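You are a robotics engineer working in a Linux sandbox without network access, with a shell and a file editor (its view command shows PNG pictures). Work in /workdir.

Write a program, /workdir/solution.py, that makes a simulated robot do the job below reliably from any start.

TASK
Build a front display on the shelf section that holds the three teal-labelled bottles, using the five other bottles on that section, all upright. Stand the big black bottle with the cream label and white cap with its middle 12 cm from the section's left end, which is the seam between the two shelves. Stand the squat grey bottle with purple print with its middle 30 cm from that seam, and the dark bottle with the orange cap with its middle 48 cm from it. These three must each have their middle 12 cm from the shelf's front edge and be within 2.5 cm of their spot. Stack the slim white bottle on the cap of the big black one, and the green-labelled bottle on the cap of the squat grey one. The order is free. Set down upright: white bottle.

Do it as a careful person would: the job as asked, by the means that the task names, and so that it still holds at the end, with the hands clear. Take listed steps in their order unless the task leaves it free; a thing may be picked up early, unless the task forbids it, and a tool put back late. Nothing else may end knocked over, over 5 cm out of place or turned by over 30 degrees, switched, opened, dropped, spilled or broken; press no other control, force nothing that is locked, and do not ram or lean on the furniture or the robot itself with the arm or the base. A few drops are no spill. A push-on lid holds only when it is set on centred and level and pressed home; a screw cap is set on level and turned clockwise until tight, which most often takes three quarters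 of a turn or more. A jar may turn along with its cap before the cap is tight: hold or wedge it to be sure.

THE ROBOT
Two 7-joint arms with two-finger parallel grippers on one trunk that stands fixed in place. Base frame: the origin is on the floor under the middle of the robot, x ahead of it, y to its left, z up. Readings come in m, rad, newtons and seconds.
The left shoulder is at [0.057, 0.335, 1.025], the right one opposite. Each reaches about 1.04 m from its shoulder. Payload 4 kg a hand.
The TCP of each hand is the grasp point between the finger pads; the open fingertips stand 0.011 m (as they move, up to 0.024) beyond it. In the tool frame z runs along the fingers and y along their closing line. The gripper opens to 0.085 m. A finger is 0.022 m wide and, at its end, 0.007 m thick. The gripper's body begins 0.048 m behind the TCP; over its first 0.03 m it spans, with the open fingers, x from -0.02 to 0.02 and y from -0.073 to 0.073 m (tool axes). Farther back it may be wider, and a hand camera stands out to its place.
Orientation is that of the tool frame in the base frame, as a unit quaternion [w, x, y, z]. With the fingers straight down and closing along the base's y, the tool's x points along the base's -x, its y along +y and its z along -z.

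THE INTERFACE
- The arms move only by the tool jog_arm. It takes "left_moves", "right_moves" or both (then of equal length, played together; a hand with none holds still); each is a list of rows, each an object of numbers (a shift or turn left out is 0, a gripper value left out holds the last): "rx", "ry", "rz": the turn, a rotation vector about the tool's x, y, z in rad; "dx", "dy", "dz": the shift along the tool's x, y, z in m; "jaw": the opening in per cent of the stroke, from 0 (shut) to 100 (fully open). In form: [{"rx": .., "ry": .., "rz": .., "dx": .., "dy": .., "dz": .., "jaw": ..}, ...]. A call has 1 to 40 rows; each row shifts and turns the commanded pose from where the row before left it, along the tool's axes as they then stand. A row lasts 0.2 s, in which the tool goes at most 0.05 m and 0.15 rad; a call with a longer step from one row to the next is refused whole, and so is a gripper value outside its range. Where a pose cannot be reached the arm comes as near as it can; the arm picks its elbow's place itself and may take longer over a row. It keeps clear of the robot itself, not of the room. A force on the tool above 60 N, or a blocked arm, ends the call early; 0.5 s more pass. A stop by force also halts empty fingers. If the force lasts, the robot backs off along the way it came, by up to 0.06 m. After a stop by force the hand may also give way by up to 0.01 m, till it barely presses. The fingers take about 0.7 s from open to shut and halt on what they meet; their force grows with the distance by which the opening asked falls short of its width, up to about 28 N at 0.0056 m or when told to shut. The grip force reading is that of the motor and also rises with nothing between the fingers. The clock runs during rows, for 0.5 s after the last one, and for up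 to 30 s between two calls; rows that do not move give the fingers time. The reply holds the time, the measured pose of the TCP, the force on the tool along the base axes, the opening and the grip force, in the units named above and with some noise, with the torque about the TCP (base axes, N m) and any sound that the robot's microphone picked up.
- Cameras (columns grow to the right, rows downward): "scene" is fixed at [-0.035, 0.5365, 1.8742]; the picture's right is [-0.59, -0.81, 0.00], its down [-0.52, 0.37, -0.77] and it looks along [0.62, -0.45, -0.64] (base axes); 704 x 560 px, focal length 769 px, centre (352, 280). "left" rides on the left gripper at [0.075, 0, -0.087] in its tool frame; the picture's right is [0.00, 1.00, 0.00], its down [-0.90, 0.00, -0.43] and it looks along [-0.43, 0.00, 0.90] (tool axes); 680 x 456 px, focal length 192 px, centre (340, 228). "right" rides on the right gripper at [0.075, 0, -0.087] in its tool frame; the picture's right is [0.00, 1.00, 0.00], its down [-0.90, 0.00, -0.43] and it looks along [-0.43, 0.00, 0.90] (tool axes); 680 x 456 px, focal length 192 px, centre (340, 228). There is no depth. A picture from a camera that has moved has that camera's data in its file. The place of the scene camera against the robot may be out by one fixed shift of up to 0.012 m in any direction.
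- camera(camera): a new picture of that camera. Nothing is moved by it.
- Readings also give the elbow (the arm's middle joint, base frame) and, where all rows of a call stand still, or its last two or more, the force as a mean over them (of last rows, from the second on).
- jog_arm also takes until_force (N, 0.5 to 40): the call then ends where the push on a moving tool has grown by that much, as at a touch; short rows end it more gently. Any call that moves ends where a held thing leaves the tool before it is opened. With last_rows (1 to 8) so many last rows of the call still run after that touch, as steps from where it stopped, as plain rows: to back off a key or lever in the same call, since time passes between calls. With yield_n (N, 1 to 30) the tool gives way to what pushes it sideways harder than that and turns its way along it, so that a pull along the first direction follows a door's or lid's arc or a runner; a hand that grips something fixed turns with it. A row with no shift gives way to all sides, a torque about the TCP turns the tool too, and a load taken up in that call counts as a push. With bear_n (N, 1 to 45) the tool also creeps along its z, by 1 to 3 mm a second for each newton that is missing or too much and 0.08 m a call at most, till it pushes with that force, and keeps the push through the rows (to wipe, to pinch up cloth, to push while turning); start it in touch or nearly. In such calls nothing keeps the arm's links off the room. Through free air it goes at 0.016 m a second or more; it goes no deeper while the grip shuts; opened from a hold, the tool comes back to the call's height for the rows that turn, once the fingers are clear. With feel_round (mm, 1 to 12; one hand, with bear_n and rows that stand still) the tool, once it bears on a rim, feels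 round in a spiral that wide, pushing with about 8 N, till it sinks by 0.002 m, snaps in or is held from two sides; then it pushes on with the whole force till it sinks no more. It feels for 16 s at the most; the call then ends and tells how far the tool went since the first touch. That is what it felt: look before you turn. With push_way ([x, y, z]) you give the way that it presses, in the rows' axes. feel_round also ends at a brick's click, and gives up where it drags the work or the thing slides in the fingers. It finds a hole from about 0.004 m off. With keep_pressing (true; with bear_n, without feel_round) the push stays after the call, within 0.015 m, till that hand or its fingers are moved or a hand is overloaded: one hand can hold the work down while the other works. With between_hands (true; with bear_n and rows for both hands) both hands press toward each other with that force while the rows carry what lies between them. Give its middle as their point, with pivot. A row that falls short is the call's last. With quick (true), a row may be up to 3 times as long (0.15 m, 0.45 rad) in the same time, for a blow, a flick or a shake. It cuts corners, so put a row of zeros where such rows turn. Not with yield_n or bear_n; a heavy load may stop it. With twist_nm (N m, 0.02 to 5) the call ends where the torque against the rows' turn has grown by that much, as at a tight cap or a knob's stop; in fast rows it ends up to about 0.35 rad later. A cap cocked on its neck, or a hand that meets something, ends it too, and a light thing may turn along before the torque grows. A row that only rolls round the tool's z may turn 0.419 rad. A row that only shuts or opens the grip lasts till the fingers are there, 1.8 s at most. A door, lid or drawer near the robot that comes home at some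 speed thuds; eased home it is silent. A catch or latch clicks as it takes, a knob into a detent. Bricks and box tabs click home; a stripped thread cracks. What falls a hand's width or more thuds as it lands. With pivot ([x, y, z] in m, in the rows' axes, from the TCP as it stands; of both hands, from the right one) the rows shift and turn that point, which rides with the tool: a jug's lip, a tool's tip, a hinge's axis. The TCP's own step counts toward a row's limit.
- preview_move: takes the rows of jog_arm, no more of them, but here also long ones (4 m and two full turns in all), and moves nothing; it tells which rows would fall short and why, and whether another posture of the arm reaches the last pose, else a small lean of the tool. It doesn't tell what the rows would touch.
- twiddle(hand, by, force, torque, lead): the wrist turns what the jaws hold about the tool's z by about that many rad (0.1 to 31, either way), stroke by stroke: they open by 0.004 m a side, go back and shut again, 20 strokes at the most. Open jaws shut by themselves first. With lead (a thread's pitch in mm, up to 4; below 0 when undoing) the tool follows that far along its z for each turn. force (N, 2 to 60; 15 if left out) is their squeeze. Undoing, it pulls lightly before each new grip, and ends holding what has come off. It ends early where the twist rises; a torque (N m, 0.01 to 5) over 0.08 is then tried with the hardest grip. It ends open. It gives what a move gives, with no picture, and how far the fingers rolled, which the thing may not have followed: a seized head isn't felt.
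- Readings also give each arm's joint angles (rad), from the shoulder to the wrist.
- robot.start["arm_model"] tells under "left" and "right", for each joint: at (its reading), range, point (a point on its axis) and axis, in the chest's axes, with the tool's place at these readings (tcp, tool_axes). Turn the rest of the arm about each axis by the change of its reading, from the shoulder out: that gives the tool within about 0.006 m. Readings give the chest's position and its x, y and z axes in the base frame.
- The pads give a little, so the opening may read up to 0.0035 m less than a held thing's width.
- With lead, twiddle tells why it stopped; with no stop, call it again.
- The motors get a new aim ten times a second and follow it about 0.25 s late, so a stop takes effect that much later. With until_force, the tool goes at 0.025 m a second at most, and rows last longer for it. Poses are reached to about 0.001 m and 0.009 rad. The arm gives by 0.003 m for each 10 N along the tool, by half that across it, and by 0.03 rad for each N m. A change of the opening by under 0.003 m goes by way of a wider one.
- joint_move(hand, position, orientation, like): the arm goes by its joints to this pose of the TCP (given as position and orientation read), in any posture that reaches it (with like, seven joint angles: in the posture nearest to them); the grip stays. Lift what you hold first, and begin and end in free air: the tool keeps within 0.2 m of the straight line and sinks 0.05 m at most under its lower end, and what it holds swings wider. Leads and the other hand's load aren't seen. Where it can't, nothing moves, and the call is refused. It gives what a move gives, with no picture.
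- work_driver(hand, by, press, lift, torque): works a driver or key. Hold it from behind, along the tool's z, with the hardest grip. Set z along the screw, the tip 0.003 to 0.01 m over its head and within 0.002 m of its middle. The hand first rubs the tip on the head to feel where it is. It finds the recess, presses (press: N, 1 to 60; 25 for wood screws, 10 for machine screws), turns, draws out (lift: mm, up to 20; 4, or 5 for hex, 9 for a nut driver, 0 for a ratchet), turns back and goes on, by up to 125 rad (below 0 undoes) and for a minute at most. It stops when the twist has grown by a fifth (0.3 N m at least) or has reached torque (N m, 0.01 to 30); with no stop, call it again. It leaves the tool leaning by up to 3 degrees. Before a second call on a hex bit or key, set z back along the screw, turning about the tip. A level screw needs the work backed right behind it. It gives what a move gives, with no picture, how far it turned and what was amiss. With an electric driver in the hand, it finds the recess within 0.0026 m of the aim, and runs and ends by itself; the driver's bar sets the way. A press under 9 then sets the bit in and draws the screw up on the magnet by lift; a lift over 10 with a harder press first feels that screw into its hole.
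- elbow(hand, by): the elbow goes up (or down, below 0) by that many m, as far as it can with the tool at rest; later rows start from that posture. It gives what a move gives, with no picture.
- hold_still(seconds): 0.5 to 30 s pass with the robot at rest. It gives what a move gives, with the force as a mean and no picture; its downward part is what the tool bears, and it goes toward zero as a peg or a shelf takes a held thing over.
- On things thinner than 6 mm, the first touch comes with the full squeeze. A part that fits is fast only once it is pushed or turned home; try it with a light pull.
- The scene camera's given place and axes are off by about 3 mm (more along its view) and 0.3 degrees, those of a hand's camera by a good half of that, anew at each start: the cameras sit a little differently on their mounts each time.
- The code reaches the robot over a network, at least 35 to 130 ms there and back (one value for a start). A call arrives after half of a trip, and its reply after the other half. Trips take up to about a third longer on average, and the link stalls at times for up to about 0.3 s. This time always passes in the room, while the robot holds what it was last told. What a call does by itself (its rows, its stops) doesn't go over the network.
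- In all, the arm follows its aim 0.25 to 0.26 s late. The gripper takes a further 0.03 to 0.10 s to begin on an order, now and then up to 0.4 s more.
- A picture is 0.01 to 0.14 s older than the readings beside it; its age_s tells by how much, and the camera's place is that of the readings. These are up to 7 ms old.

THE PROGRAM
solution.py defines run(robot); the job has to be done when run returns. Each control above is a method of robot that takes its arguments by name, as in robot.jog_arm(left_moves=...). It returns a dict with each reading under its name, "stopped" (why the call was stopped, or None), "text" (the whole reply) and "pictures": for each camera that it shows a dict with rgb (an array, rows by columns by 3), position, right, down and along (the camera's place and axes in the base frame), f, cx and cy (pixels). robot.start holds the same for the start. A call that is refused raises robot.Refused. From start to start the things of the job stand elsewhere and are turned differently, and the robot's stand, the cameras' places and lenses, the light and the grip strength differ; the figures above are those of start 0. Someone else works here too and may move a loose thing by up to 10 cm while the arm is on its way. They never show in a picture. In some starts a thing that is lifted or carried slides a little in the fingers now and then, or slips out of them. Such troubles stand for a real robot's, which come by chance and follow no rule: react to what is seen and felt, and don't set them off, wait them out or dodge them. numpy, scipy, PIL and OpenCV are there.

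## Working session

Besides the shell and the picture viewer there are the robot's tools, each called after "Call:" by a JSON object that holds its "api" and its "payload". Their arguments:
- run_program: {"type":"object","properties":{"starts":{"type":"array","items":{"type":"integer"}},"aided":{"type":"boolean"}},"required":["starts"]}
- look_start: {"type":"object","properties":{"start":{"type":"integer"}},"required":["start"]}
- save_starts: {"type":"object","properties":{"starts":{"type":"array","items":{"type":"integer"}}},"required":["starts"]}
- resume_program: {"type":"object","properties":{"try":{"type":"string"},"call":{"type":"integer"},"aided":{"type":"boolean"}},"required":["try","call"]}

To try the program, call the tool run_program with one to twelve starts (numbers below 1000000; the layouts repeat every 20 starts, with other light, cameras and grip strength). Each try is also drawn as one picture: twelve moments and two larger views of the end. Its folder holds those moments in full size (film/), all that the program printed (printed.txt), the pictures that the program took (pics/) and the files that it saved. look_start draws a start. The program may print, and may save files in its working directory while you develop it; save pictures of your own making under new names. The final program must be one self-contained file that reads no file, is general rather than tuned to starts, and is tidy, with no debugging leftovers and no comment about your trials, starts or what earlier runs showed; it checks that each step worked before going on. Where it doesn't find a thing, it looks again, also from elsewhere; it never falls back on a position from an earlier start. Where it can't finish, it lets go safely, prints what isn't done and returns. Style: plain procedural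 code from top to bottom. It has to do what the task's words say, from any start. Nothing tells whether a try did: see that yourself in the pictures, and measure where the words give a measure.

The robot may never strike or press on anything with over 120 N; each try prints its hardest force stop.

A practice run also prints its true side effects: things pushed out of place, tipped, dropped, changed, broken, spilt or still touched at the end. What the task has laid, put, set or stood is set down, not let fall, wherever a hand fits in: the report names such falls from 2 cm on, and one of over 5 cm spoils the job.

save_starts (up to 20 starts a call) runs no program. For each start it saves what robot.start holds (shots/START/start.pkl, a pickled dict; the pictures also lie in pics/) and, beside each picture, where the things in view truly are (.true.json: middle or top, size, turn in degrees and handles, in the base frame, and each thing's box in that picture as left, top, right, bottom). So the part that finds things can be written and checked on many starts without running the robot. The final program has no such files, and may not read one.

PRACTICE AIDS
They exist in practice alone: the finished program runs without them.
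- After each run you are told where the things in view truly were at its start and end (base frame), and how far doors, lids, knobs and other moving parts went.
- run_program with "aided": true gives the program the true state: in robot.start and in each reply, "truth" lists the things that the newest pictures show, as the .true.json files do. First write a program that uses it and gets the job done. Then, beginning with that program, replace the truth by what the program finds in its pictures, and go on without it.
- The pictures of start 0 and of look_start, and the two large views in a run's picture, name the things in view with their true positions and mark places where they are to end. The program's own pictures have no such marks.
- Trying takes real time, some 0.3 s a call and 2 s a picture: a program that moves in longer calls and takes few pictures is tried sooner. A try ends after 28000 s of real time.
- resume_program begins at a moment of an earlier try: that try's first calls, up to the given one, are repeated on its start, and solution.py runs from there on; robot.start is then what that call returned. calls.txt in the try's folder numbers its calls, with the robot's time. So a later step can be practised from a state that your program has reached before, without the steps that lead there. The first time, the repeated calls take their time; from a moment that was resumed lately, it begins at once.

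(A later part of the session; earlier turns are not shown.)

View /workdir/pics/m0.png

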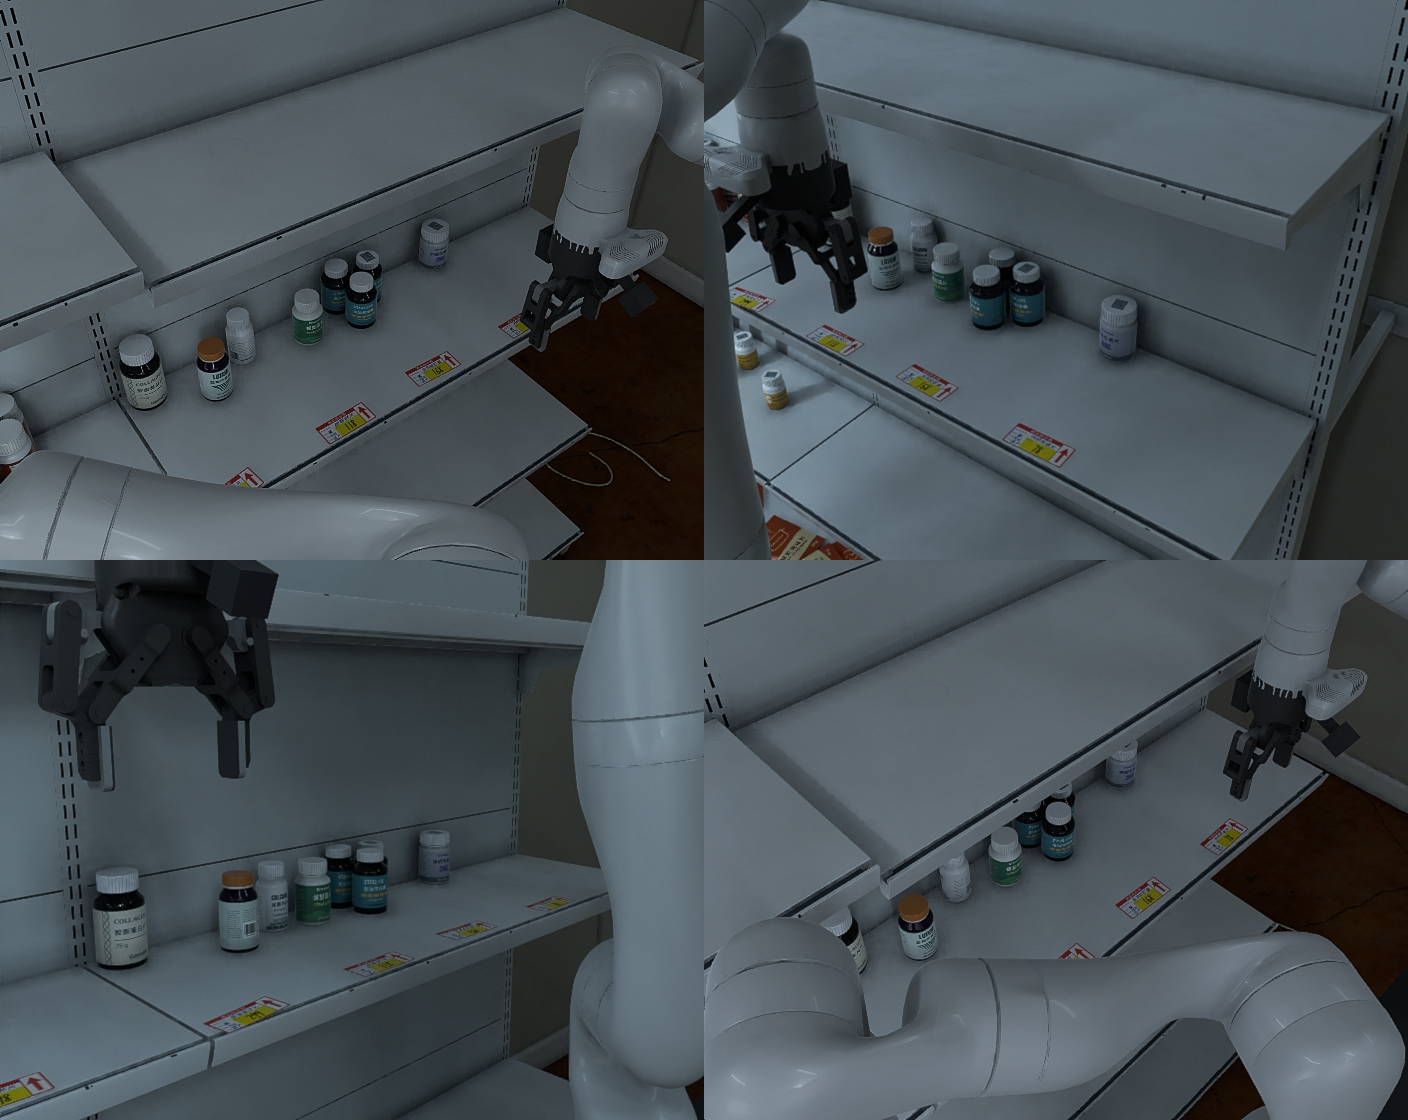

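View /workdir/pics/m1.png

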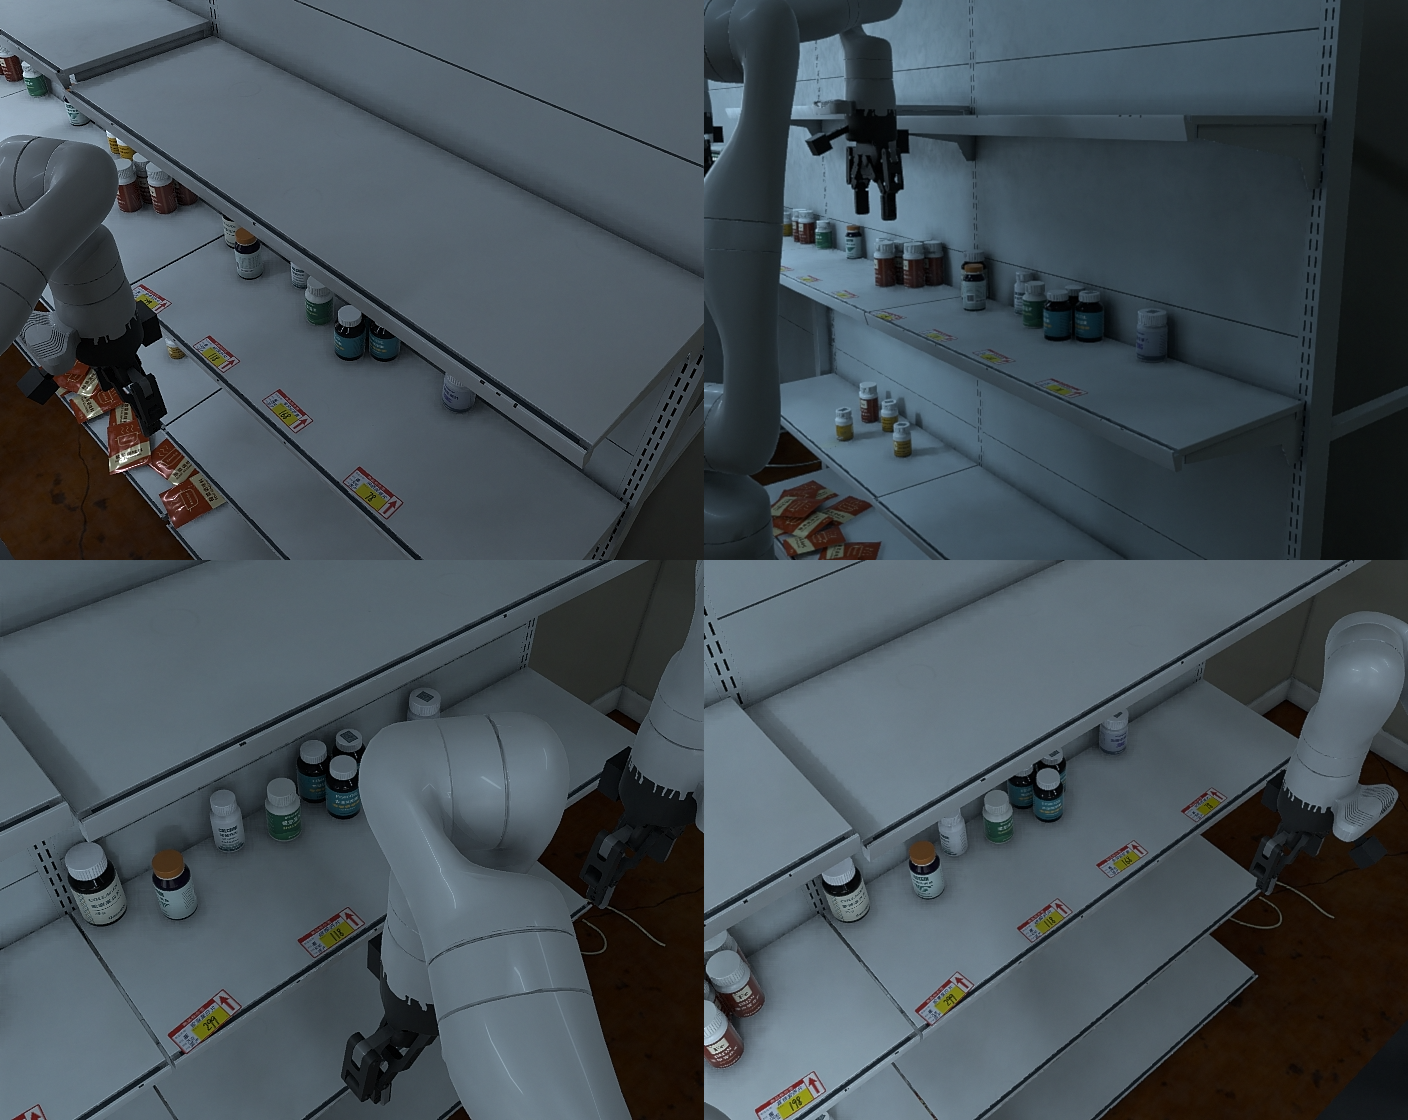

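View /workdir/pics/m2.png

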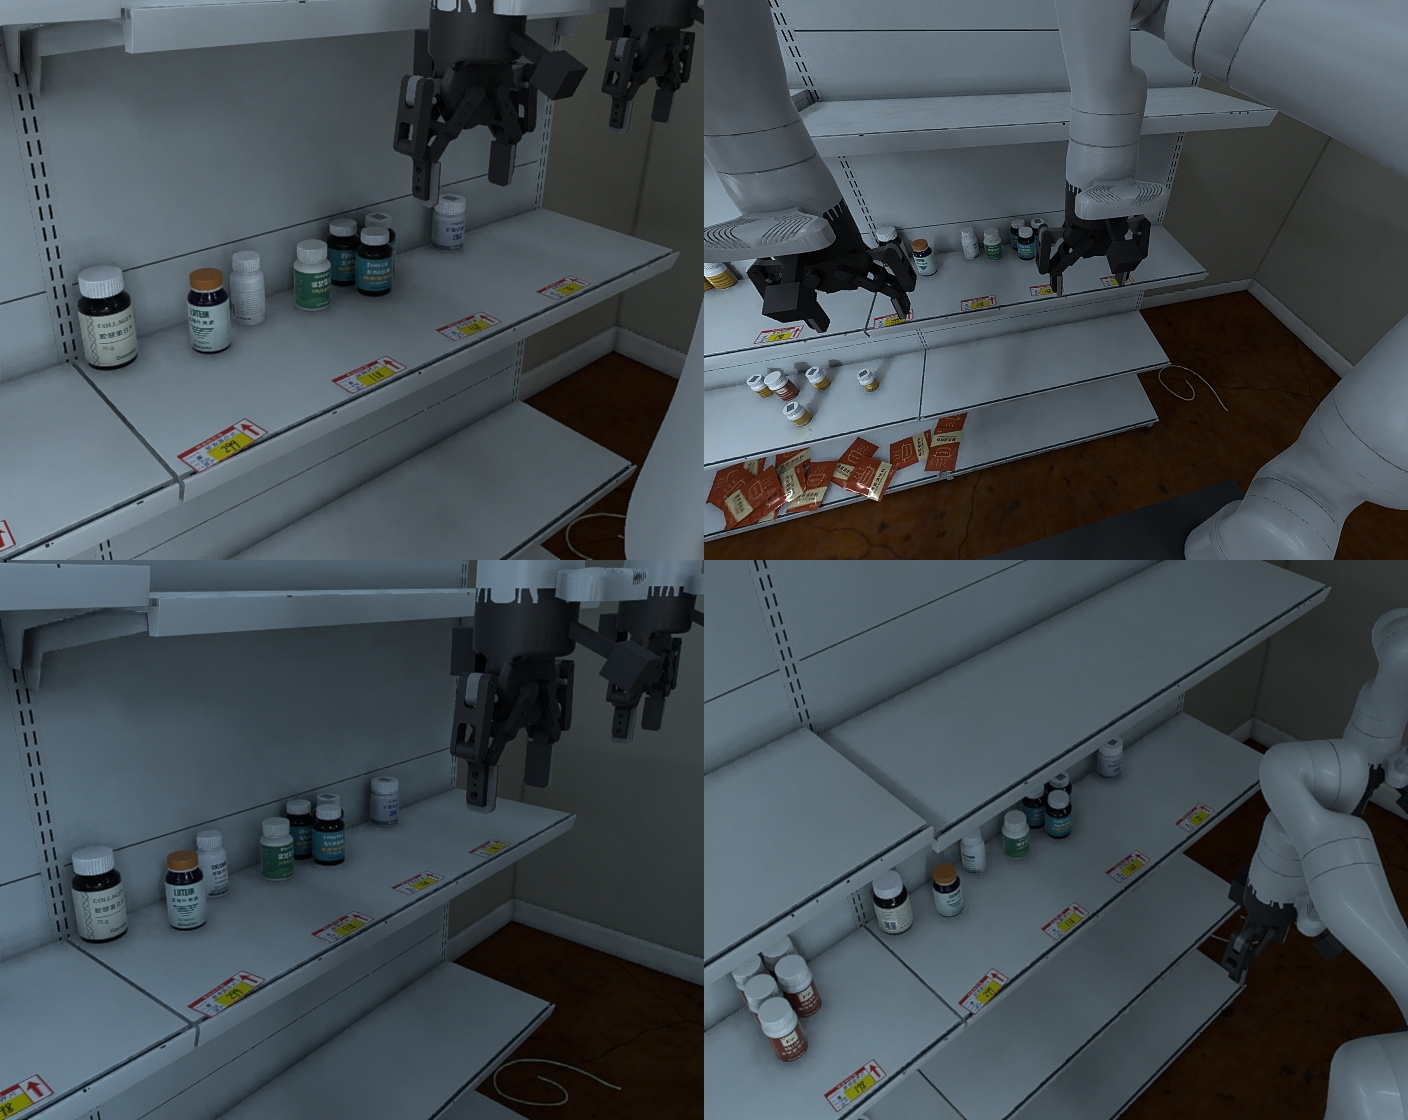

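View /workdir/pics/m3.png

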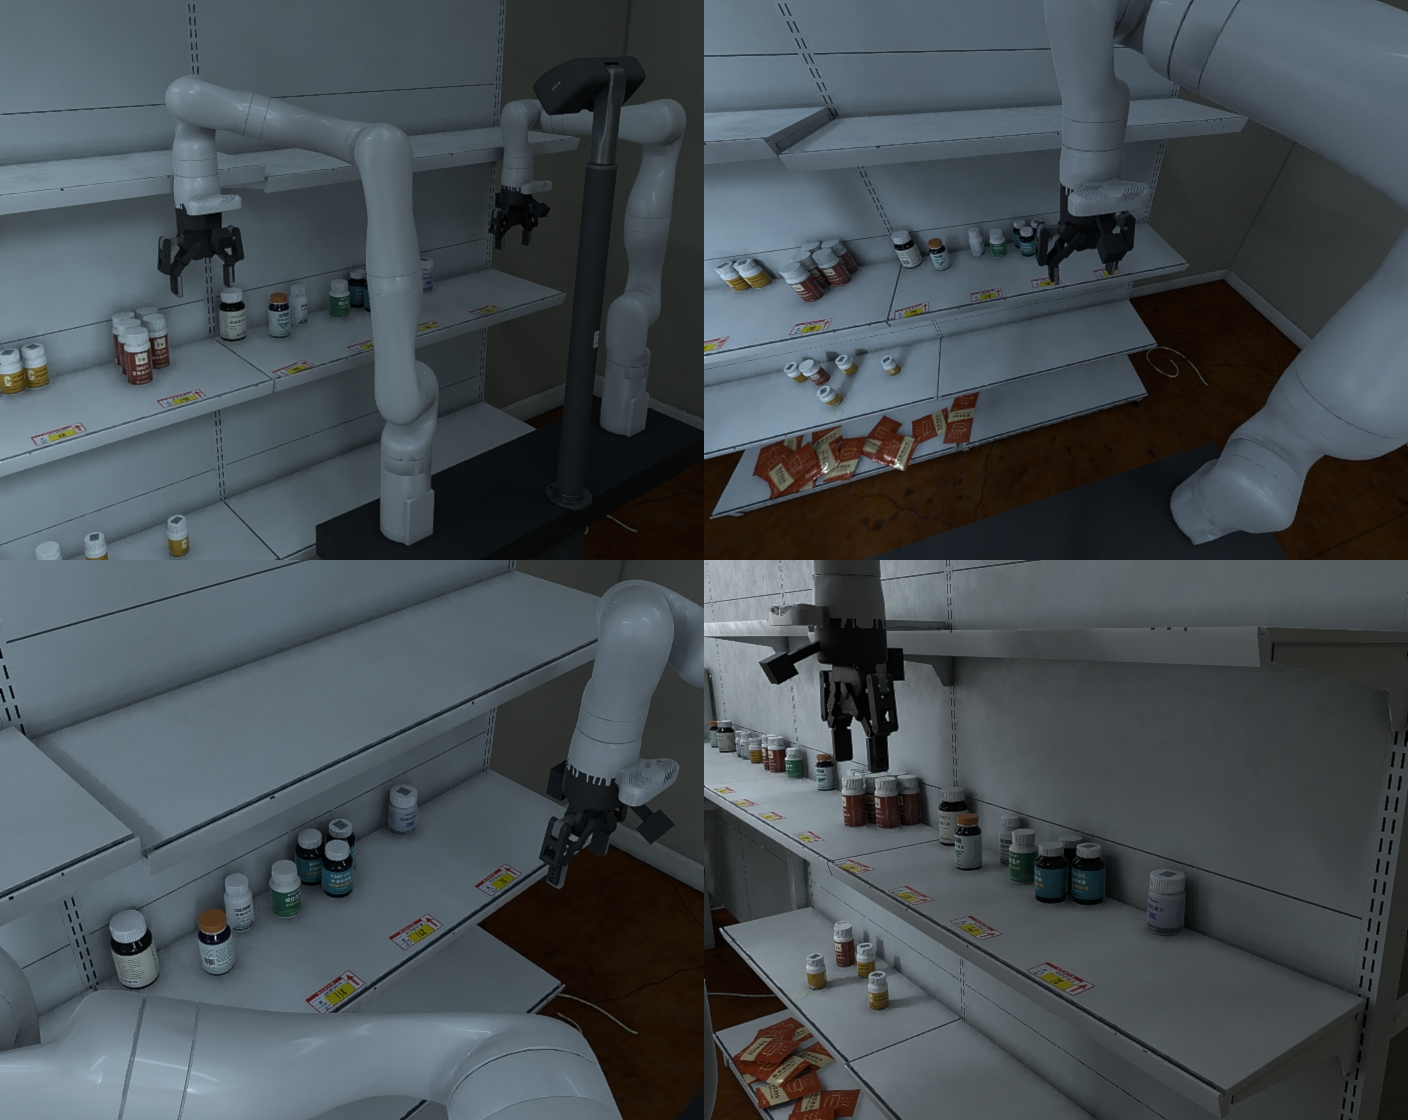

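```bash
cd /workdir; mkdir -p dev; cat > dev/u.py <<'E'
import json,pickle,numpy as np,cv2
def start(i): return pickle.load(open(f'/workdir/shots/{i}/start.pkl','rb'))
def truth(i):
    T={}
    for c in ['scene','left','right']:
        for t in json.load(open(f'/workdir/shots/{i}/pics/000_{c}.true.json'))['things']: T[t['name']]=t
    return T
def origin(i):
    t=truth(i)['right bay main shelf']['top']; return np.array([t[0]-.15,t[1]+.471,.93])
def ray(p,u,v):
    d=np.array(p['along'])+(u-p['cx'])/p['f']*np.array(p['right'])+(v-p['cy'])/p['f']*np.array(p['down']); return d/np.linalg.norm(d)
def proj(p,X):
    d=np.asarray(X)-np.array(p['position']); z=d@np.array(p['along'])
    return np.stack([p['cx']+p['f']*(d@np.array(p['right']))/z,p['cy']+p['f']*(d@np.array(p['down']))/z],-1)
def tri(obs):
    A=np.zeros((3,3));b=np.zeros(3)
    for o,d in obs:
        M=np.eye(3)-np.outer(d,d);A+=M;b+=M@o
    X=np.linalg.solve(A,b); return X,[round(float(np.linalg.norm(np.cross(X-o,d))),4) for o,d in obs]
E
cat > dev/t1.py <<'E'
from u import *
def T(name,*l):
    obs=[]
    for i,u,v in l:
        p=start(i)['pictures']['scene']; obs.append((p['position']-origin(i),ray(p,u,v)))
    X,e=tri(obs); print(name,X.round(4),e)
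T('up FL top',(0,148,288),(4,68,88),(6,82,818-560),(8,124,12),(10,150,600-560))
T('up FL bot',(0,155,306),(8,131,52),(10,155,636-560),(6,88,842-560))
T('up FR top',(4,592,447),(1,1289-704,218),(5,1187-704,117),(11,1330-704,587-560))
T('up FR bot',(4,584,468),(1,1284-704,248),(5,1187-704,139))
T('up BR',(1,1388-704,113),(0,565,7),(5,1324-704,118))
T('main FR',(8,676,251),(5,1177-704,451),(15,1227-704,1093-560),(10,574,815-560))
T('main BR',(8,541,208),(5,1301-704,401),(15,1361-704,995-560),(1,1314-704,419))
T('seam F',(8,181,483),(10,194,1029-560),(6,170,1058-560),(2,210,1040-560))
T('seam B',(8,76,364),(10,66,938-560),(0,119,401),(2,84,968-560))
T('left up FR top',(0,138,268),(6,66,800-560),(4,66,70),(10,149,566-560))
T('bracket bottom',(8,38,94),(10,35,688-560))
E
cd dev; python3 t1.py; python3 -c "
from u import *
ims=[]
for i,box in [(8,(60,180,480,380)),(10,(55,200,475,400))]:
    im=start(i)['pictures']['scene']['rgb'][box[1]:box[3],box[0]:box[2]]
    ims.append(cv2.resize(np.clip(im*1.8,0,255).astype(np.uint8),None,fx=3.3,fy=3.3,interpolation=cv2.INTER_CUBIC))
cv2.imwrite('../pics/z.png',np.vstack(ims)[:,:,::-1])
"
```

```text
up FL top [ 0.0093 -0.0008  0.4361] [0.0053, 0.0039, 0.0062, 0.0031, 0.0003]
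up FL bot [ 0.0071 -0.0011  0.4082] [0.0059, 0.0035, 0.001, 0.0041]
up FR top [ 8.000e-04 -9.384e-01  4.350e-01] [0.0082, 0.0006, 0.0043, 0.0068]
up FR bot [ 0.0083 -0.9353  0.4043] [0.0016, 0.0021, 0.0007]
up BR [ 0.2982 -0.9338  0.4334] [0.0015, 0.0052, 0.0041]
main FR [ 0.0047 -0.9423  0.0036] [0.0019, 0.003, 0.002, 0.0064]
main BR [ 0.2828 -0.9362  0.0057] [0.0019, 0.0029, 0.0022, 0.002]
seam F [0.0085 0.0001 0.0033] [0.0032, 0.0019, 0.0014, 0.0035]
seam B [ 0.2988 -0.0031  0.001 ] [0.0068, 0.0047, 0.0062, 0.0053]
left up FR top [0.0119 0.0029 0.4621] [0.0064, 0.0087, 0.0072, 0.0064]
bracket bottom [ 0.3166 -0.027   0.3314] [0.0003, 0.0003]
```

View /workdir/pics/z.png

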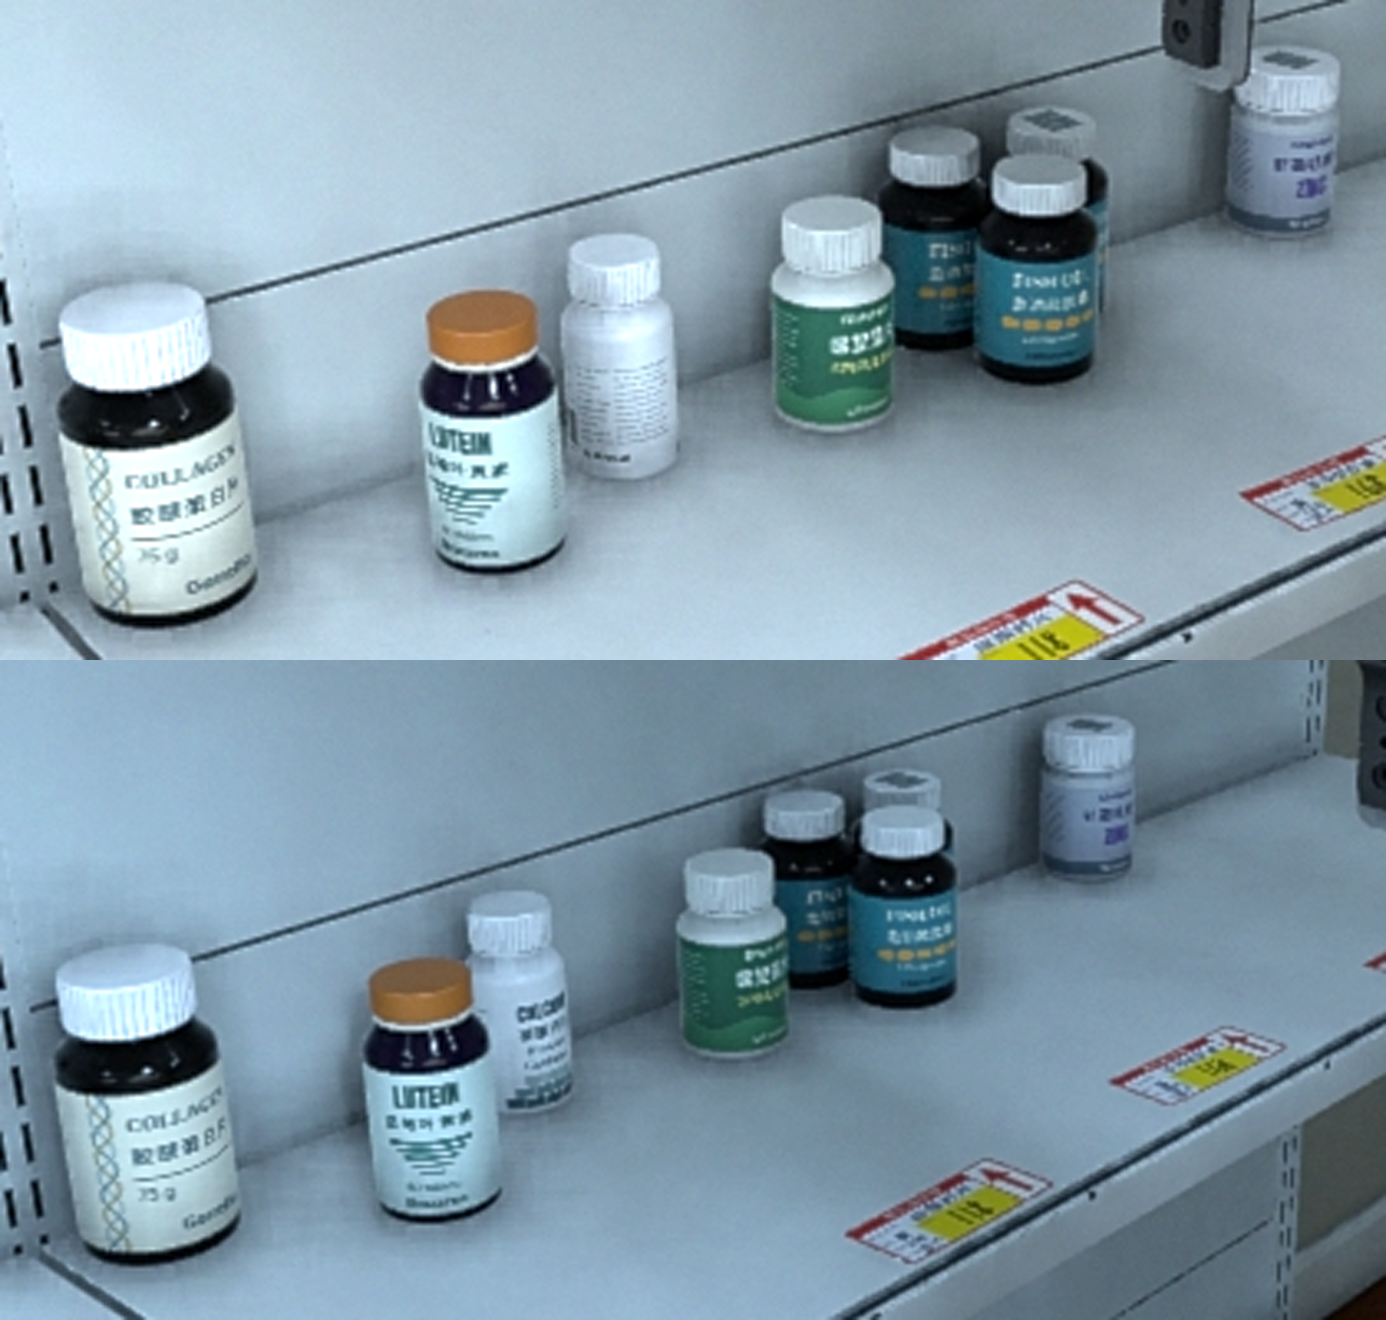

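```bash
cd /workdir; which gcc cc g++ clang; cat > solution.py <<'E'
import numpy as np, time, pickle
from scipy.spatial.transform import Rotation as Rot
def quat_R(q): return Rot.from_quat([q[1],q[2],q[3],q[0]]).as_matrix()
def R_quat(R):
    q=Rot.from_matrix(R).as_quat(); return [float(q[3]),float(q[0]),float(q[1]),float(q[2])]
def tool(yaw,pitch):
    yaw,pitch=np.radians(yaw),np.radians(pitch)
    z=np.array([np.cos(yaw)*np.cos(pitch),np.sin(yaw)*np.cos(pitch),-np.sin(pitch)])
    y=np.array([np.sin(yaw),-np.cos(yaw),0]); return np.column_stack([np.cross(y,z),y,z])
def rows(p,R,p1,R1,step=.04,turn=.13):
    rv=Rot.from_matrix(R.T@R1).as_rotvec(); d=np.array(p1)-p
    n=int(max(1,np.ceil(np.linalg.norm(d)/step),np.ceil(np.linalg.norm(rv)/turn))); out=[]
    for i in range(n):
        s=R.T@d/n; out.append(dict(dx=float(s[0]),dy=float(s[1]),dz=float(s[2]),rx=float(rv[0]/n),ry=float(rv[1]/n),rz=float(rv[2]/n))); R=R@Rot.from_rotvec(rv/n).as_matrix()
    return out
def run(robot):
    r=robot.start
    print(r['truth'])
    T=r['truth']
    if isinstance(T,dict): T=T['things']
    t=[t for t in T if 'shelf' in t['name']][0]['top']; O=np.array([t[0]-.15,t[1]+.471,.93])
    def go(h,p,R):
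        nonlocal r
        rr=rows(np.array(r[h+'_position']),quat_R(r[h+'_orientation']),p,R)
        print('PREVIEW',robot.preview_move(**{h+'_moves':rr}))
        t0=time.time()
        r=robot.jog_arm(**{h+'_moves':rr}); print(time.time()-t0,list(r['pictures']),r['stopped'],r['time_s'],p,r[h+'_position'],r[h+'_joint angles'],r[h+'_elbow'])
    D=quat_R([0,0,1,0])
    go('right',[.27,r['right_position'][1],r['right_position'][2]],D)
    print(r['text'], list(r))
    r=robot.jog_arm(left_moves=[dict(rz=np.pi/8)]*8,right_moves=[dict(rz=np.pi/8)]*8); print(r['text'])
    go('right',[.36,-.2,1.2],tool(20,20))
    c=robot.camera(camera='right'); print(c['text'],list(c))
    go('left',[.36,.45,1.2],tool(-20,20))
    robot.camera(camera='left'); robot.camera(camera='scene')
    for h,v in [('left',.15),('right',.55)]:
        for u,z,p in [(-.02,.2,20),(0.05,.14,30),(0.08,.16,45),(.05,.08,10)]:
            go(h,O+[u,-v,z],tool(0,p)); robot.camera(camera=h)
    robot.camera(camera='scene')
E
```

```text
which: no gcc in (/usr/local/sbin:/usr/local/bin:/usr/sbin:/usr/bin:/sbin:/bin)
which: no cc in (/usr/local/sbin:/usr/local/bin:/usr/sbin:/usr/bin:/sbin:/bin)
which: no g++ in (/usr/local/sbin:/usr/local/bin:/usr/sbin:/usr/bin:/sbin:/bin)
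which: no clang in (/usr/local/sbin:/usr/local/bin:/usr/sbin:/usr/bin:/sbin:/bin)
```

Call:
{"api": "run_program", "payload": {"starts": [0], "aided": true}}

```text
start 0: the program ran to its end; ended at 27 s after 35 calls; force stops 0; side effects: none; picture: runs/002_start0/film.png
truly, at the start (base frame, m): collagen bottle middle [0.823, 0.307, 0.987], turned -98.0 degrees; right bay main shelf top [0.71, -0.121, 0.93], turned -90.0 degrees; zinc bottle middle [0.82, -0.29, 0.972], turned -100.0 degrees; lutein bottle middle [0.77, 0.21, 0.979], turned -90.0 degrees; calcium bottle middle [0.815, 0.138, 0.976], turned 49.0 degrees; spirulina bottle middle [0.79, 0.02, 0.974], turned -90.0 degrees; price card middle [0.602, -0.105, 0.93], turned -92.0 degrees; price card middle [0.593, 0.08, 0.93], turned -89.0 degrees; price card middle [0.597, 0.542, 0.93], turned -92.0 degrees; price card middle [0.595, -0.31, 0.93], turned -88.0 degrees
truly, at the end (base frame, m): collagen bottle middle [0.823, 0.307, 0.987], turned -98.0 degrees; right bay main shelf top [0.71, -0.121, 0.93], turned -90.0 degrees; zinc bottle middle [0.82, -0.29, 0.972], turned -100.0 degrees; lutein bottle middle [0.77, 0.21, 0.979], turned -90.0 degrees; calcium bottle middle [0.815, 0.138, 0.976], turned 49.0 degrees; spirulina bottle middle [0.79, 0.02, 0.974], turned -90.0 degrees; price card middle [0.585, 0.288, 0.93], turned -82.0 degrees; price card middle [0.602, -0.105, 0.93], turned -92.0 degrees; price card middle [0.595, -0.31, 0.93], turned -88.0 degrees; price card middle [0.593, 0.08, 0.93], turned -89.0 degrees; bottle cap middle [0.77, 0.21, 1.024], turned -90.0 degrees; bottle cap middle [0.771, -0.08, 1.017], turned -115.0 degrees; fish oil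 bottle middle [0.771, -0.08, 0.975], turned -115.0 degrees; bottle cap middle [0.815, 0.138, 1.016], turned 49.0 degrees; bottle cap middle [0.814, -0.125, 1.017], turned -90.0 degrees; fish oil bottle middle [0.814, -0.125, 0.975], turned -90.0 degrees
PREVIEW {'stopped': None, 'text': 'every row is in reach', 'every row is in reach': '', 'truth': [{'name': 'collagen bottle', 'centre': [0.823, 0.307, 0.987], 'size': [0.062, 0.062, 0.113], 'yaw': -98.0, 'tilt': 0, 'foot_top_z': [0.93, 1.043]}, {'name': 'right bay main shelf', 'top': [0.71, -0.121, 0.93], 'size': [0.88, 0.25], 'yaw': -90.0}, {'name': 'zinc bottle', 'centre': [0.82, -0.29, 0.972], 'size': [0.054, 0.054, 0.084], 'yaw': -100.0, 'tilt': 0, 'foot_top_z': [0.93, 1.014]}, {'name': 'lutein bottle', 'centre': [0.77, 0.21, 0.979], 'size': [0.051, 0.051, 0.097], 'yaw': -90.0, 'tilt': 0, 'foot_top_z': [0.93, 1.027]}, {'name': 'calcium bottle', 'centre': [0.815, 0.138, 0.976], 'size': [0.045, 0.045, 0.091], 'yaw': 49.0, 'tilt': 0, 'foot_top_z': [0.93, 1.021]}, {'name': 'spirulina bottle', 'centre': [0.79, 0.02, 0.974], 'size': [0.052, 0.052, 0.088], 'yaw': -90.0, 'tilt': 0, 'foot_top_z': [0.93, 1.018]}, {'name': 'price card', 'centre': [0.585, 0.288, 0.93], 'size': [0.091, 0.039, 0.0], 'yaw': -82.0, 'tilt': 0, 'foot_top_z': [0.93, 0.93]}, {'name': 'price card', 'centre': [0.593, 0.08, 0.93], 'size': [0.091, 0.039, 0.0], 'yaw': -89.0, 'tilt': 0, 'foot_top_z': [0.93, 0.93]}, {'name': 'bottle cap', 'centre': [0.77, 0.21, 1.024], 'size': [0.041, 0.041, 0.013], 'yaw': -90.0, 'tilt': 0, 'foot_top_z': [1.018, 1.031]}, {'name': 'price card', 'centre': [0.602, -0.105, 0.93], 'size': [0.091, 0.039, 0.0], 'yaw': -92.0, 'tilt': 0, 'foot_top_z': [0.93, 0.93]}, {'name': 'bottle cap', 'centre': [0.771, -0.08, 1.017], 'size': [0.04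, 0.04, 0.014], 'yaw': -115.0, 'tilt': 0, 'foot_top_z': [1.01, 1.024]}, {'name': 'price card', 'centre': [0.595, -0.31, 0.93], 'size': [0.091, 0.039, 0.0], 'yaw': -88.0, 'tilt': 0, 'foot_top_z': [0.93, 0.93]}, {'name': 'bottle cap', 'centre': [0.814, -0.125, 1.017], 'size': [0.04, 0.04, 0.014], 'yaw': -90.0, 'tilt': 0, 'foot_top_z': [1.01, 1.024]}, {'name': 'bottle cap', 'centre': [0.82, -0.29, 1.009], 'size': [0.051, 0.051, 0.018], 'yaw': -100.0, 'tilt': 0, 'foot_top_z': [1.0, 1.018]}, {'name': 'fish oil bottle', 'centre': [0.771, -0.08, 0.975], 'size': [0.055, 0.055, 0.09], 'yaw': -115.0, 'tilt': 0, 'foot_top_z': [0.93, 1.02]}, {'name': 'bottle cap', 'centre': [0.815, 0.138, 1.016], 'size': [0.036, 0.036, 0.017], 'yaw': 49.0, 'tilt': 0, 'foot_top_z': [1.008, 1.025]}], 'pictures': {}}
1.7584710121154785 [] None 26.3 [ 0.61 -0.2   1.01] [0.6099, -0.199, 1.0092] [-1.927, -0.941, -1.943, 2.386, -0.014, -0.99, -0.862] [0.1651, -0.0046, 1.2674]
```

```bash
cd /workdir; ls runs/002_start0 runs/002_start0/pics; cut -c1-260 runs/002_start0/printed.txt; cat runs/002_start0/calls.txt | cut -c1-150 | head -8
```

```text
runs/002_start0:
calls.txt
film
film.png
pics
printed.txt
solution.py

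runs/002_start0/pics:
000_left.json
000_left.png
000_right.json
000_right.png
000_scene.json
000_scene.png
007_right.json
007_right.png
011_left.json
011_left.png
012_scene.json
012_scene.png
015_left.json
015_left.png
018_left.json
018_left.png
022_left.json
022_left.png
025_left.json
025_left.png
029_right.json
029_right.png
032_right.json
032_right.png
035_right.json
035_right.png
039_right.json
039_right.png
040_scene.json
040_scene.png
[{'name': 'collagen bottle', 'centre': [0.823, 0.307, 0.987], 'size': [0.062, 0.062, 0.113], 'yaw': -98.0, 'tilt': 0, 'foot_top_z': [0.93, 1.043]}, {'name': 'right bay main shelf', 'top': [0.71, -0.121, 0.93], 'size': [0.88, 0.25], 'yaw': -90.0}, {'name': 'zin
PREVIEW {'stopped': None, 'text': 'every row is in reach', 'every row is in reach': '', 'truth': [{'name': 'collagen bottle', 'centre': [0.823, 0.307, 0.987], 'size': [0.062, 0.062, 0.113], 'yaw': -98.0, 'tilt': 0, 'foot_top_z': [0.93, 1.043]}, {'name': 'right
1.393991470336914 [] None 1.3 [0.27, -0.0877, 1.22] [0.2687, -0.089, 1.2196] [0.665, 0.042, -0.204, 1.26, 0.012, 1.838, 2.276] [0.0765, -0.3212, 1.4464]
time_s: 1.3
left_position: [0.2977, 0.5872, 1.2198]
left_orientation: [0.0, 0.0, 1.0, 0.0]
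left_wrist_force: [0.1, 0.7, 0.1]
left_wrist_torque: [0.01, -0.02, 0.02]
left_gripper_width: 0.085
left_grasp_force: 0.1
left_joint angles: [-0.52, 0.11, 0.37, 1.189, -0.042, 1.852, -2.264]
left_elbow: [0.0994, 0.36, 1.4438]
right_position: [0.2687, -0.089, 1.2196]
right_orientation: [0.002, 0.0, 1.0, 0.0]
right_wrist_force: [1.0, -0.1, 0.6]
right_wrist_torque: [0.01, 0.03, 0.0]
right_gripper_width: 0.0852
right_grasp_force: 0.0
right_joint angles: [0.665, 0.042, -0.204, 1.26, 0.012, 1.838, 2.276]
right_elbow: [0.0765, -0.3212, 1.4464]
right joints allow a turn about the tool's z of: [5.236, -0.698]
chest position: [-0.0001, 0.0002, 1.0246]
chest axes: [[1.0, 0.0, 0.0], [0.0, 1.0, 0.0], [0.0, 0.0, 1.0]] ['stopped', 'text', 'time_s', 'left_position', 'left_orientation', 'left_wrist_force', 'left_wrist_torque', 'left_gripper_width', 'left_grasp_force', 'left_joint angles', 'left_elbow', 'right_posi
time_s: 5.1
left_position: [0.2967, 0.5872, 1.2196]
left_orientation: [-0.002, 1.0, 0.0, 0.001]
left_wrist_force: [-0.3, 0.0, -0.3]
left_wrist_torque: [0.0, 0.0, 0.01]
left_gripper_width: 0.085
left_grasp_force: 0.2
left_joint angles: [-1.222, 0.136, -0.483, 1.171, 0.066, 1.847, 0.761]
left_elbow: [0.0714, 0.3794, 1.4398]
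right_position: [0.2695, -0.0874, 1.2198]
right_orientation: [-0.001, 1.0, -0.002, -0.002]
right_wrist_force: [0.1, -0.2, -0.3]
right_wrist_torque: [0.03, 0.02, -0.01]
right_gripper_width: 0.0852
right_grasp_force: 0.0
right_joint angles: [0.733, 0.047, -0.126, 1.253, 0.002, 1.843, -0.862]
right_elbow: [0.0762, -0.3201, 1.4446]
left joints allow a turn about the tool's z of: [2.793, -3.84]
right joints allow a turn about the tool's z of: [2.094, -3.84]
chest position: [-0.0002, 0.0002, 1.0246]
chest axes: [[1.0, 0.0, 0.0], [0.0, 1.0, 0.0], [0.0, 0.0, 1.0]]
PREVIEW {'stopped': None, 'text': 'every row is in reach', 'every row is in reach': '', 'truth': [{'name': 'collagen bottle', 'centre': [0.823, 0.307, 0.987], 'size': [0.062, 0.062, 0.113], 'yaw': -98.0, 'tilt': 0, 'foot_top_z': [0.93, 1.043]}, {'name': 'right
2.3567910194396973 [] None 7.8 [0.36, -0.2, 1.2] [0.36, -0.1989, 1.2006] [0.63, -0.702, -0.035, 2.396, 0.864, 0.368, -0.956] [-0.1521, -0.4918, 1.3442]
taken ['stopped', 'text', 'taken', 'truth', 'pictures']
PREVIEW {'stopped': None, 'text': 'every row is in reach', 'every row is in reach': '', 'truth': [{'name': 'collagen bottle', 'centre': [0.823, 0.307, 0.987], 'size': [0.062, 0.062, 0.113], 'yaw': -98.0, 'tilt': 0, 'foot_top_z': [0.93, 1.043]}, {'name': 'right
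2.989774227142334 [] None 10.5 [0.36, 0.45, 1.2] [0.3598, 0.4497, 1.2019] [-1.435, -0.152, 0.014, 2.155, -1.15, 1.621, 2.053] [0.0443, 0.2716, 1.4393]
PREVIEW {'stopped': None, 'text': 'every row is in reach', 'every row is in reach': '', 'truth': [{'name': 'collagen bottle', 'centre': [0.823, 0.307, 0.987], 'size': [0.062, 0.062, 0.113], 'yaw': -98.0, 'tilt': 0, 'foot_top_z': [0.93, 1.043]}, {'name': 'right
2.171234369277954 [] None 13.0 [0.54 0.2  1.13] [0.5404, 0.1986, 1.1282] [-1.471, -0.941, -1.07, 2.292, -1.96, 0.768, 1.346] [0.0147, -0.011, 1.2676]
PREVIEW {'stopped': None, 'text': 'every row is in reach', 'every row is in reach': '', 'truth': [{'name': 'collagen bottle', 'centre': [0.823, 0.307, 0.987], 'size': [0.062, 0.062, 0.113], 'yaw': -98.0, 'tilt': 0, 'foot_top_z': [0.93, 1.043]}, {'name': 'right
1.199413537979126 [] None 14.3 [0.61 0.2  1.07] [0.6127, 0.2012, 1.0708] [-1.752, -0.911, -1.346, 2.096, -1.871, 0.773, 1.23] [0.111, -0.0022, 1.2804]
PREVIEW {'stopped': None, 'text': 'every row is in reach', 'every row is in reach': '', 'truth': [{'name': 'collagen bottle', 'centre': [0.823, 0.307, 0.987], 'size': [0.062, 0.062, 0.113], 'yaw': -98.0, 'tilt': 0, 'foot_top_z': [0.93, 1.043]}, {'name': 'right
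1.3571982383728027 [] None 15.7 [0.64 0.2  1.09] [0.6392, 0.2013, 1.0899] [-1.92, -0.859, -1.351, 1.733, -1.34, 1.002, 0.75] [0.1613, 0.0231, 1.2953]
PREVIEW {'stopped': None, 'text': 'every row is in reach', 'every row is in reach': '', 'truth': [{'name': 'collagen bottle', 'centre': [0.823, 0.307, 0.987], 'size': [0.062, 0.062, 0.113], 'yaw': -98.0, 'tilt': 0, 'foot_top_z': [0.93, 1.043]}, {'name': 'right
2.554154634475708 [] None 18.2 [0.61 0.2  1.01] [0.6088, 0.1992, 1.0105] [-1.834, -1.487, -1.396, 2.389, -2.728, 1.119, 1.414] [0.1587, -0.08, 1.0536]
PREVIEW {'stopped': None, 'text': 'every row is in reach', 'every row is in reach': '', 'truth': [{'name': 'collagen bottle', 'centre': [0.823, 0.307, 0.987], 'size': [0.062, 0.062, 0.113], 'yaw': -98.0, 'tilt': 0, 'foot_top_z': [0.93, 1.043]}, {'name': 'right
3.001657247543335 [] None 20.9 [ 0.54 -0.2   1.13] [0.5388, -0.2021, 1.1316] [-1.21, -0.456, -1.321, 2.288, 0.298, -0.258, -0.733] [-0.0178, -0.1554, 1.4018]
PREVIEW {'stopped': None, 'text': 'every row is in reach', 'every row is in reach': '', 'truth': [{'name': 'collagen bottle', 'centre': [0.823, 0.307, 0.987], 'size': [0.062, 0.062, 0.113], 'yaw': -98.0, 'tilt': 0, 'foot_top_z': [0.93, 1.043]}, {'name': 'right
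1.493154525756836 [] None 22.3 [ 0.61 -0.2   1.07] [0.6101, -0.198, 1.0699] [-1.855, -0.384, -1.963, 2.103, 0.4, -0.166, -0.768] [0.0914, -0.1703, 1.4099]
PREVIEW {'stopped': None, 'text': 'every row is in reach', 'every row is in reach': '', 'truth': [{'name': 'collagen bottle', 'centre': [0.823, 0.307, 0.987], 'size': [0.062, 0.062, 0.113], 'yaw': -98.0, 'tilt': 0, 'foot_top_z': [0.93, 1.043]}, {'name': 'right
1.8274545669555664 [] None 23.9 [ 0.64 -0.2   1.09] [0.6408, -0.2005, 1.0904] [-2.569, -0.246, -2.773, 1.742, 0.227, 0.412, -0.422] [0.1396, -0.2583, 1.4337]
PREVIEW {'stopped': None, 'text': 'every row is in reach', 'every row is in reach': '', 'truth': [{'name': 'collagen bottle', 'centre': [0.823, 0.307, 0.987], 'size': [0.062, 0.062, 0.113], 'yaw': -98.0, 'tilt': 0, 'foot_top_z': [0.93, 1.043]}, {'name': 'right
1.7584710121154785 [] None 26.3 [ 0.61 -0.2   1.01] [0.6099, -0.199, 1.0092] [-1.927, -0.941, -1.943, 2.386, -0.014, -0.99, -0.862] [0.1651, -0.0046, 1.2674]
1 0.1 s preview_move
2 1.3 s jog_arm
3 5.1 s jog_arm
4 5.1 s preview_move
5 7.8 s jog_arm
6 7.9 s camera
7 8.0 s preview_move
8 10.5 s jog_arm
```

View /workdir/runs/002_start0/film.png

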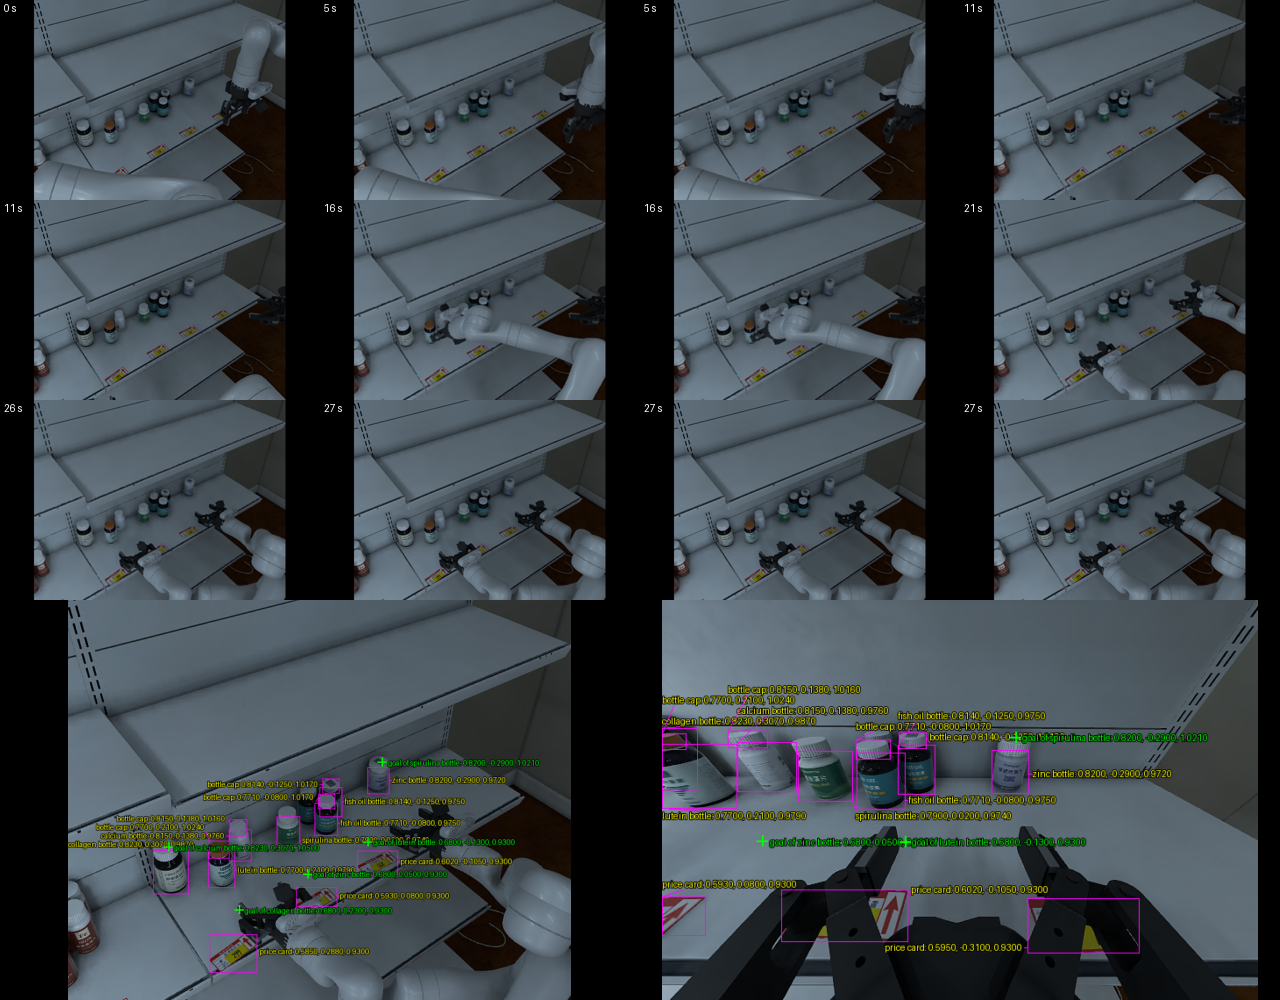

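```bash
cd /workdir; cat > dev/mont.py <<'E'
import sys,cv2,numpy as np
out=sys.argv[1]; cols=int(sys.argv[2]); sc=float(sys.argv[3]); fs=sys.argv[4:]
ims=[]
for f in fs:
    im=cv2.imread(f); im=np.clip(im*(170/np.percentile(im,90)),0,255).astype(np.uint8)
    im=cv2.resize(im,(int(680*sc),int(456*sc)),interpolation=cv2.INTER_AREA if sc<1 else cv2.INTER_CUBIC); cv2.putText(im,f.split('/')[-1],(3,14),0,.5,(0,255,255)); ims.append(im)
while len(ims)%cols: ims.append(ims[0]*0)
cv2.imwrite(out,np.vstack([np.hstack(ims[i:i+cols]) for i in range(0,len(ims),cols)]))
E
P=runs/002_start0/pics; python3 dev/mont.py pics/a.png 2 1 $P/007_right.png $P/011_left.png $P/015_left.png $P/018_left.png $P/029_right.png $P/032_right.png
```

```text
(no output)
```

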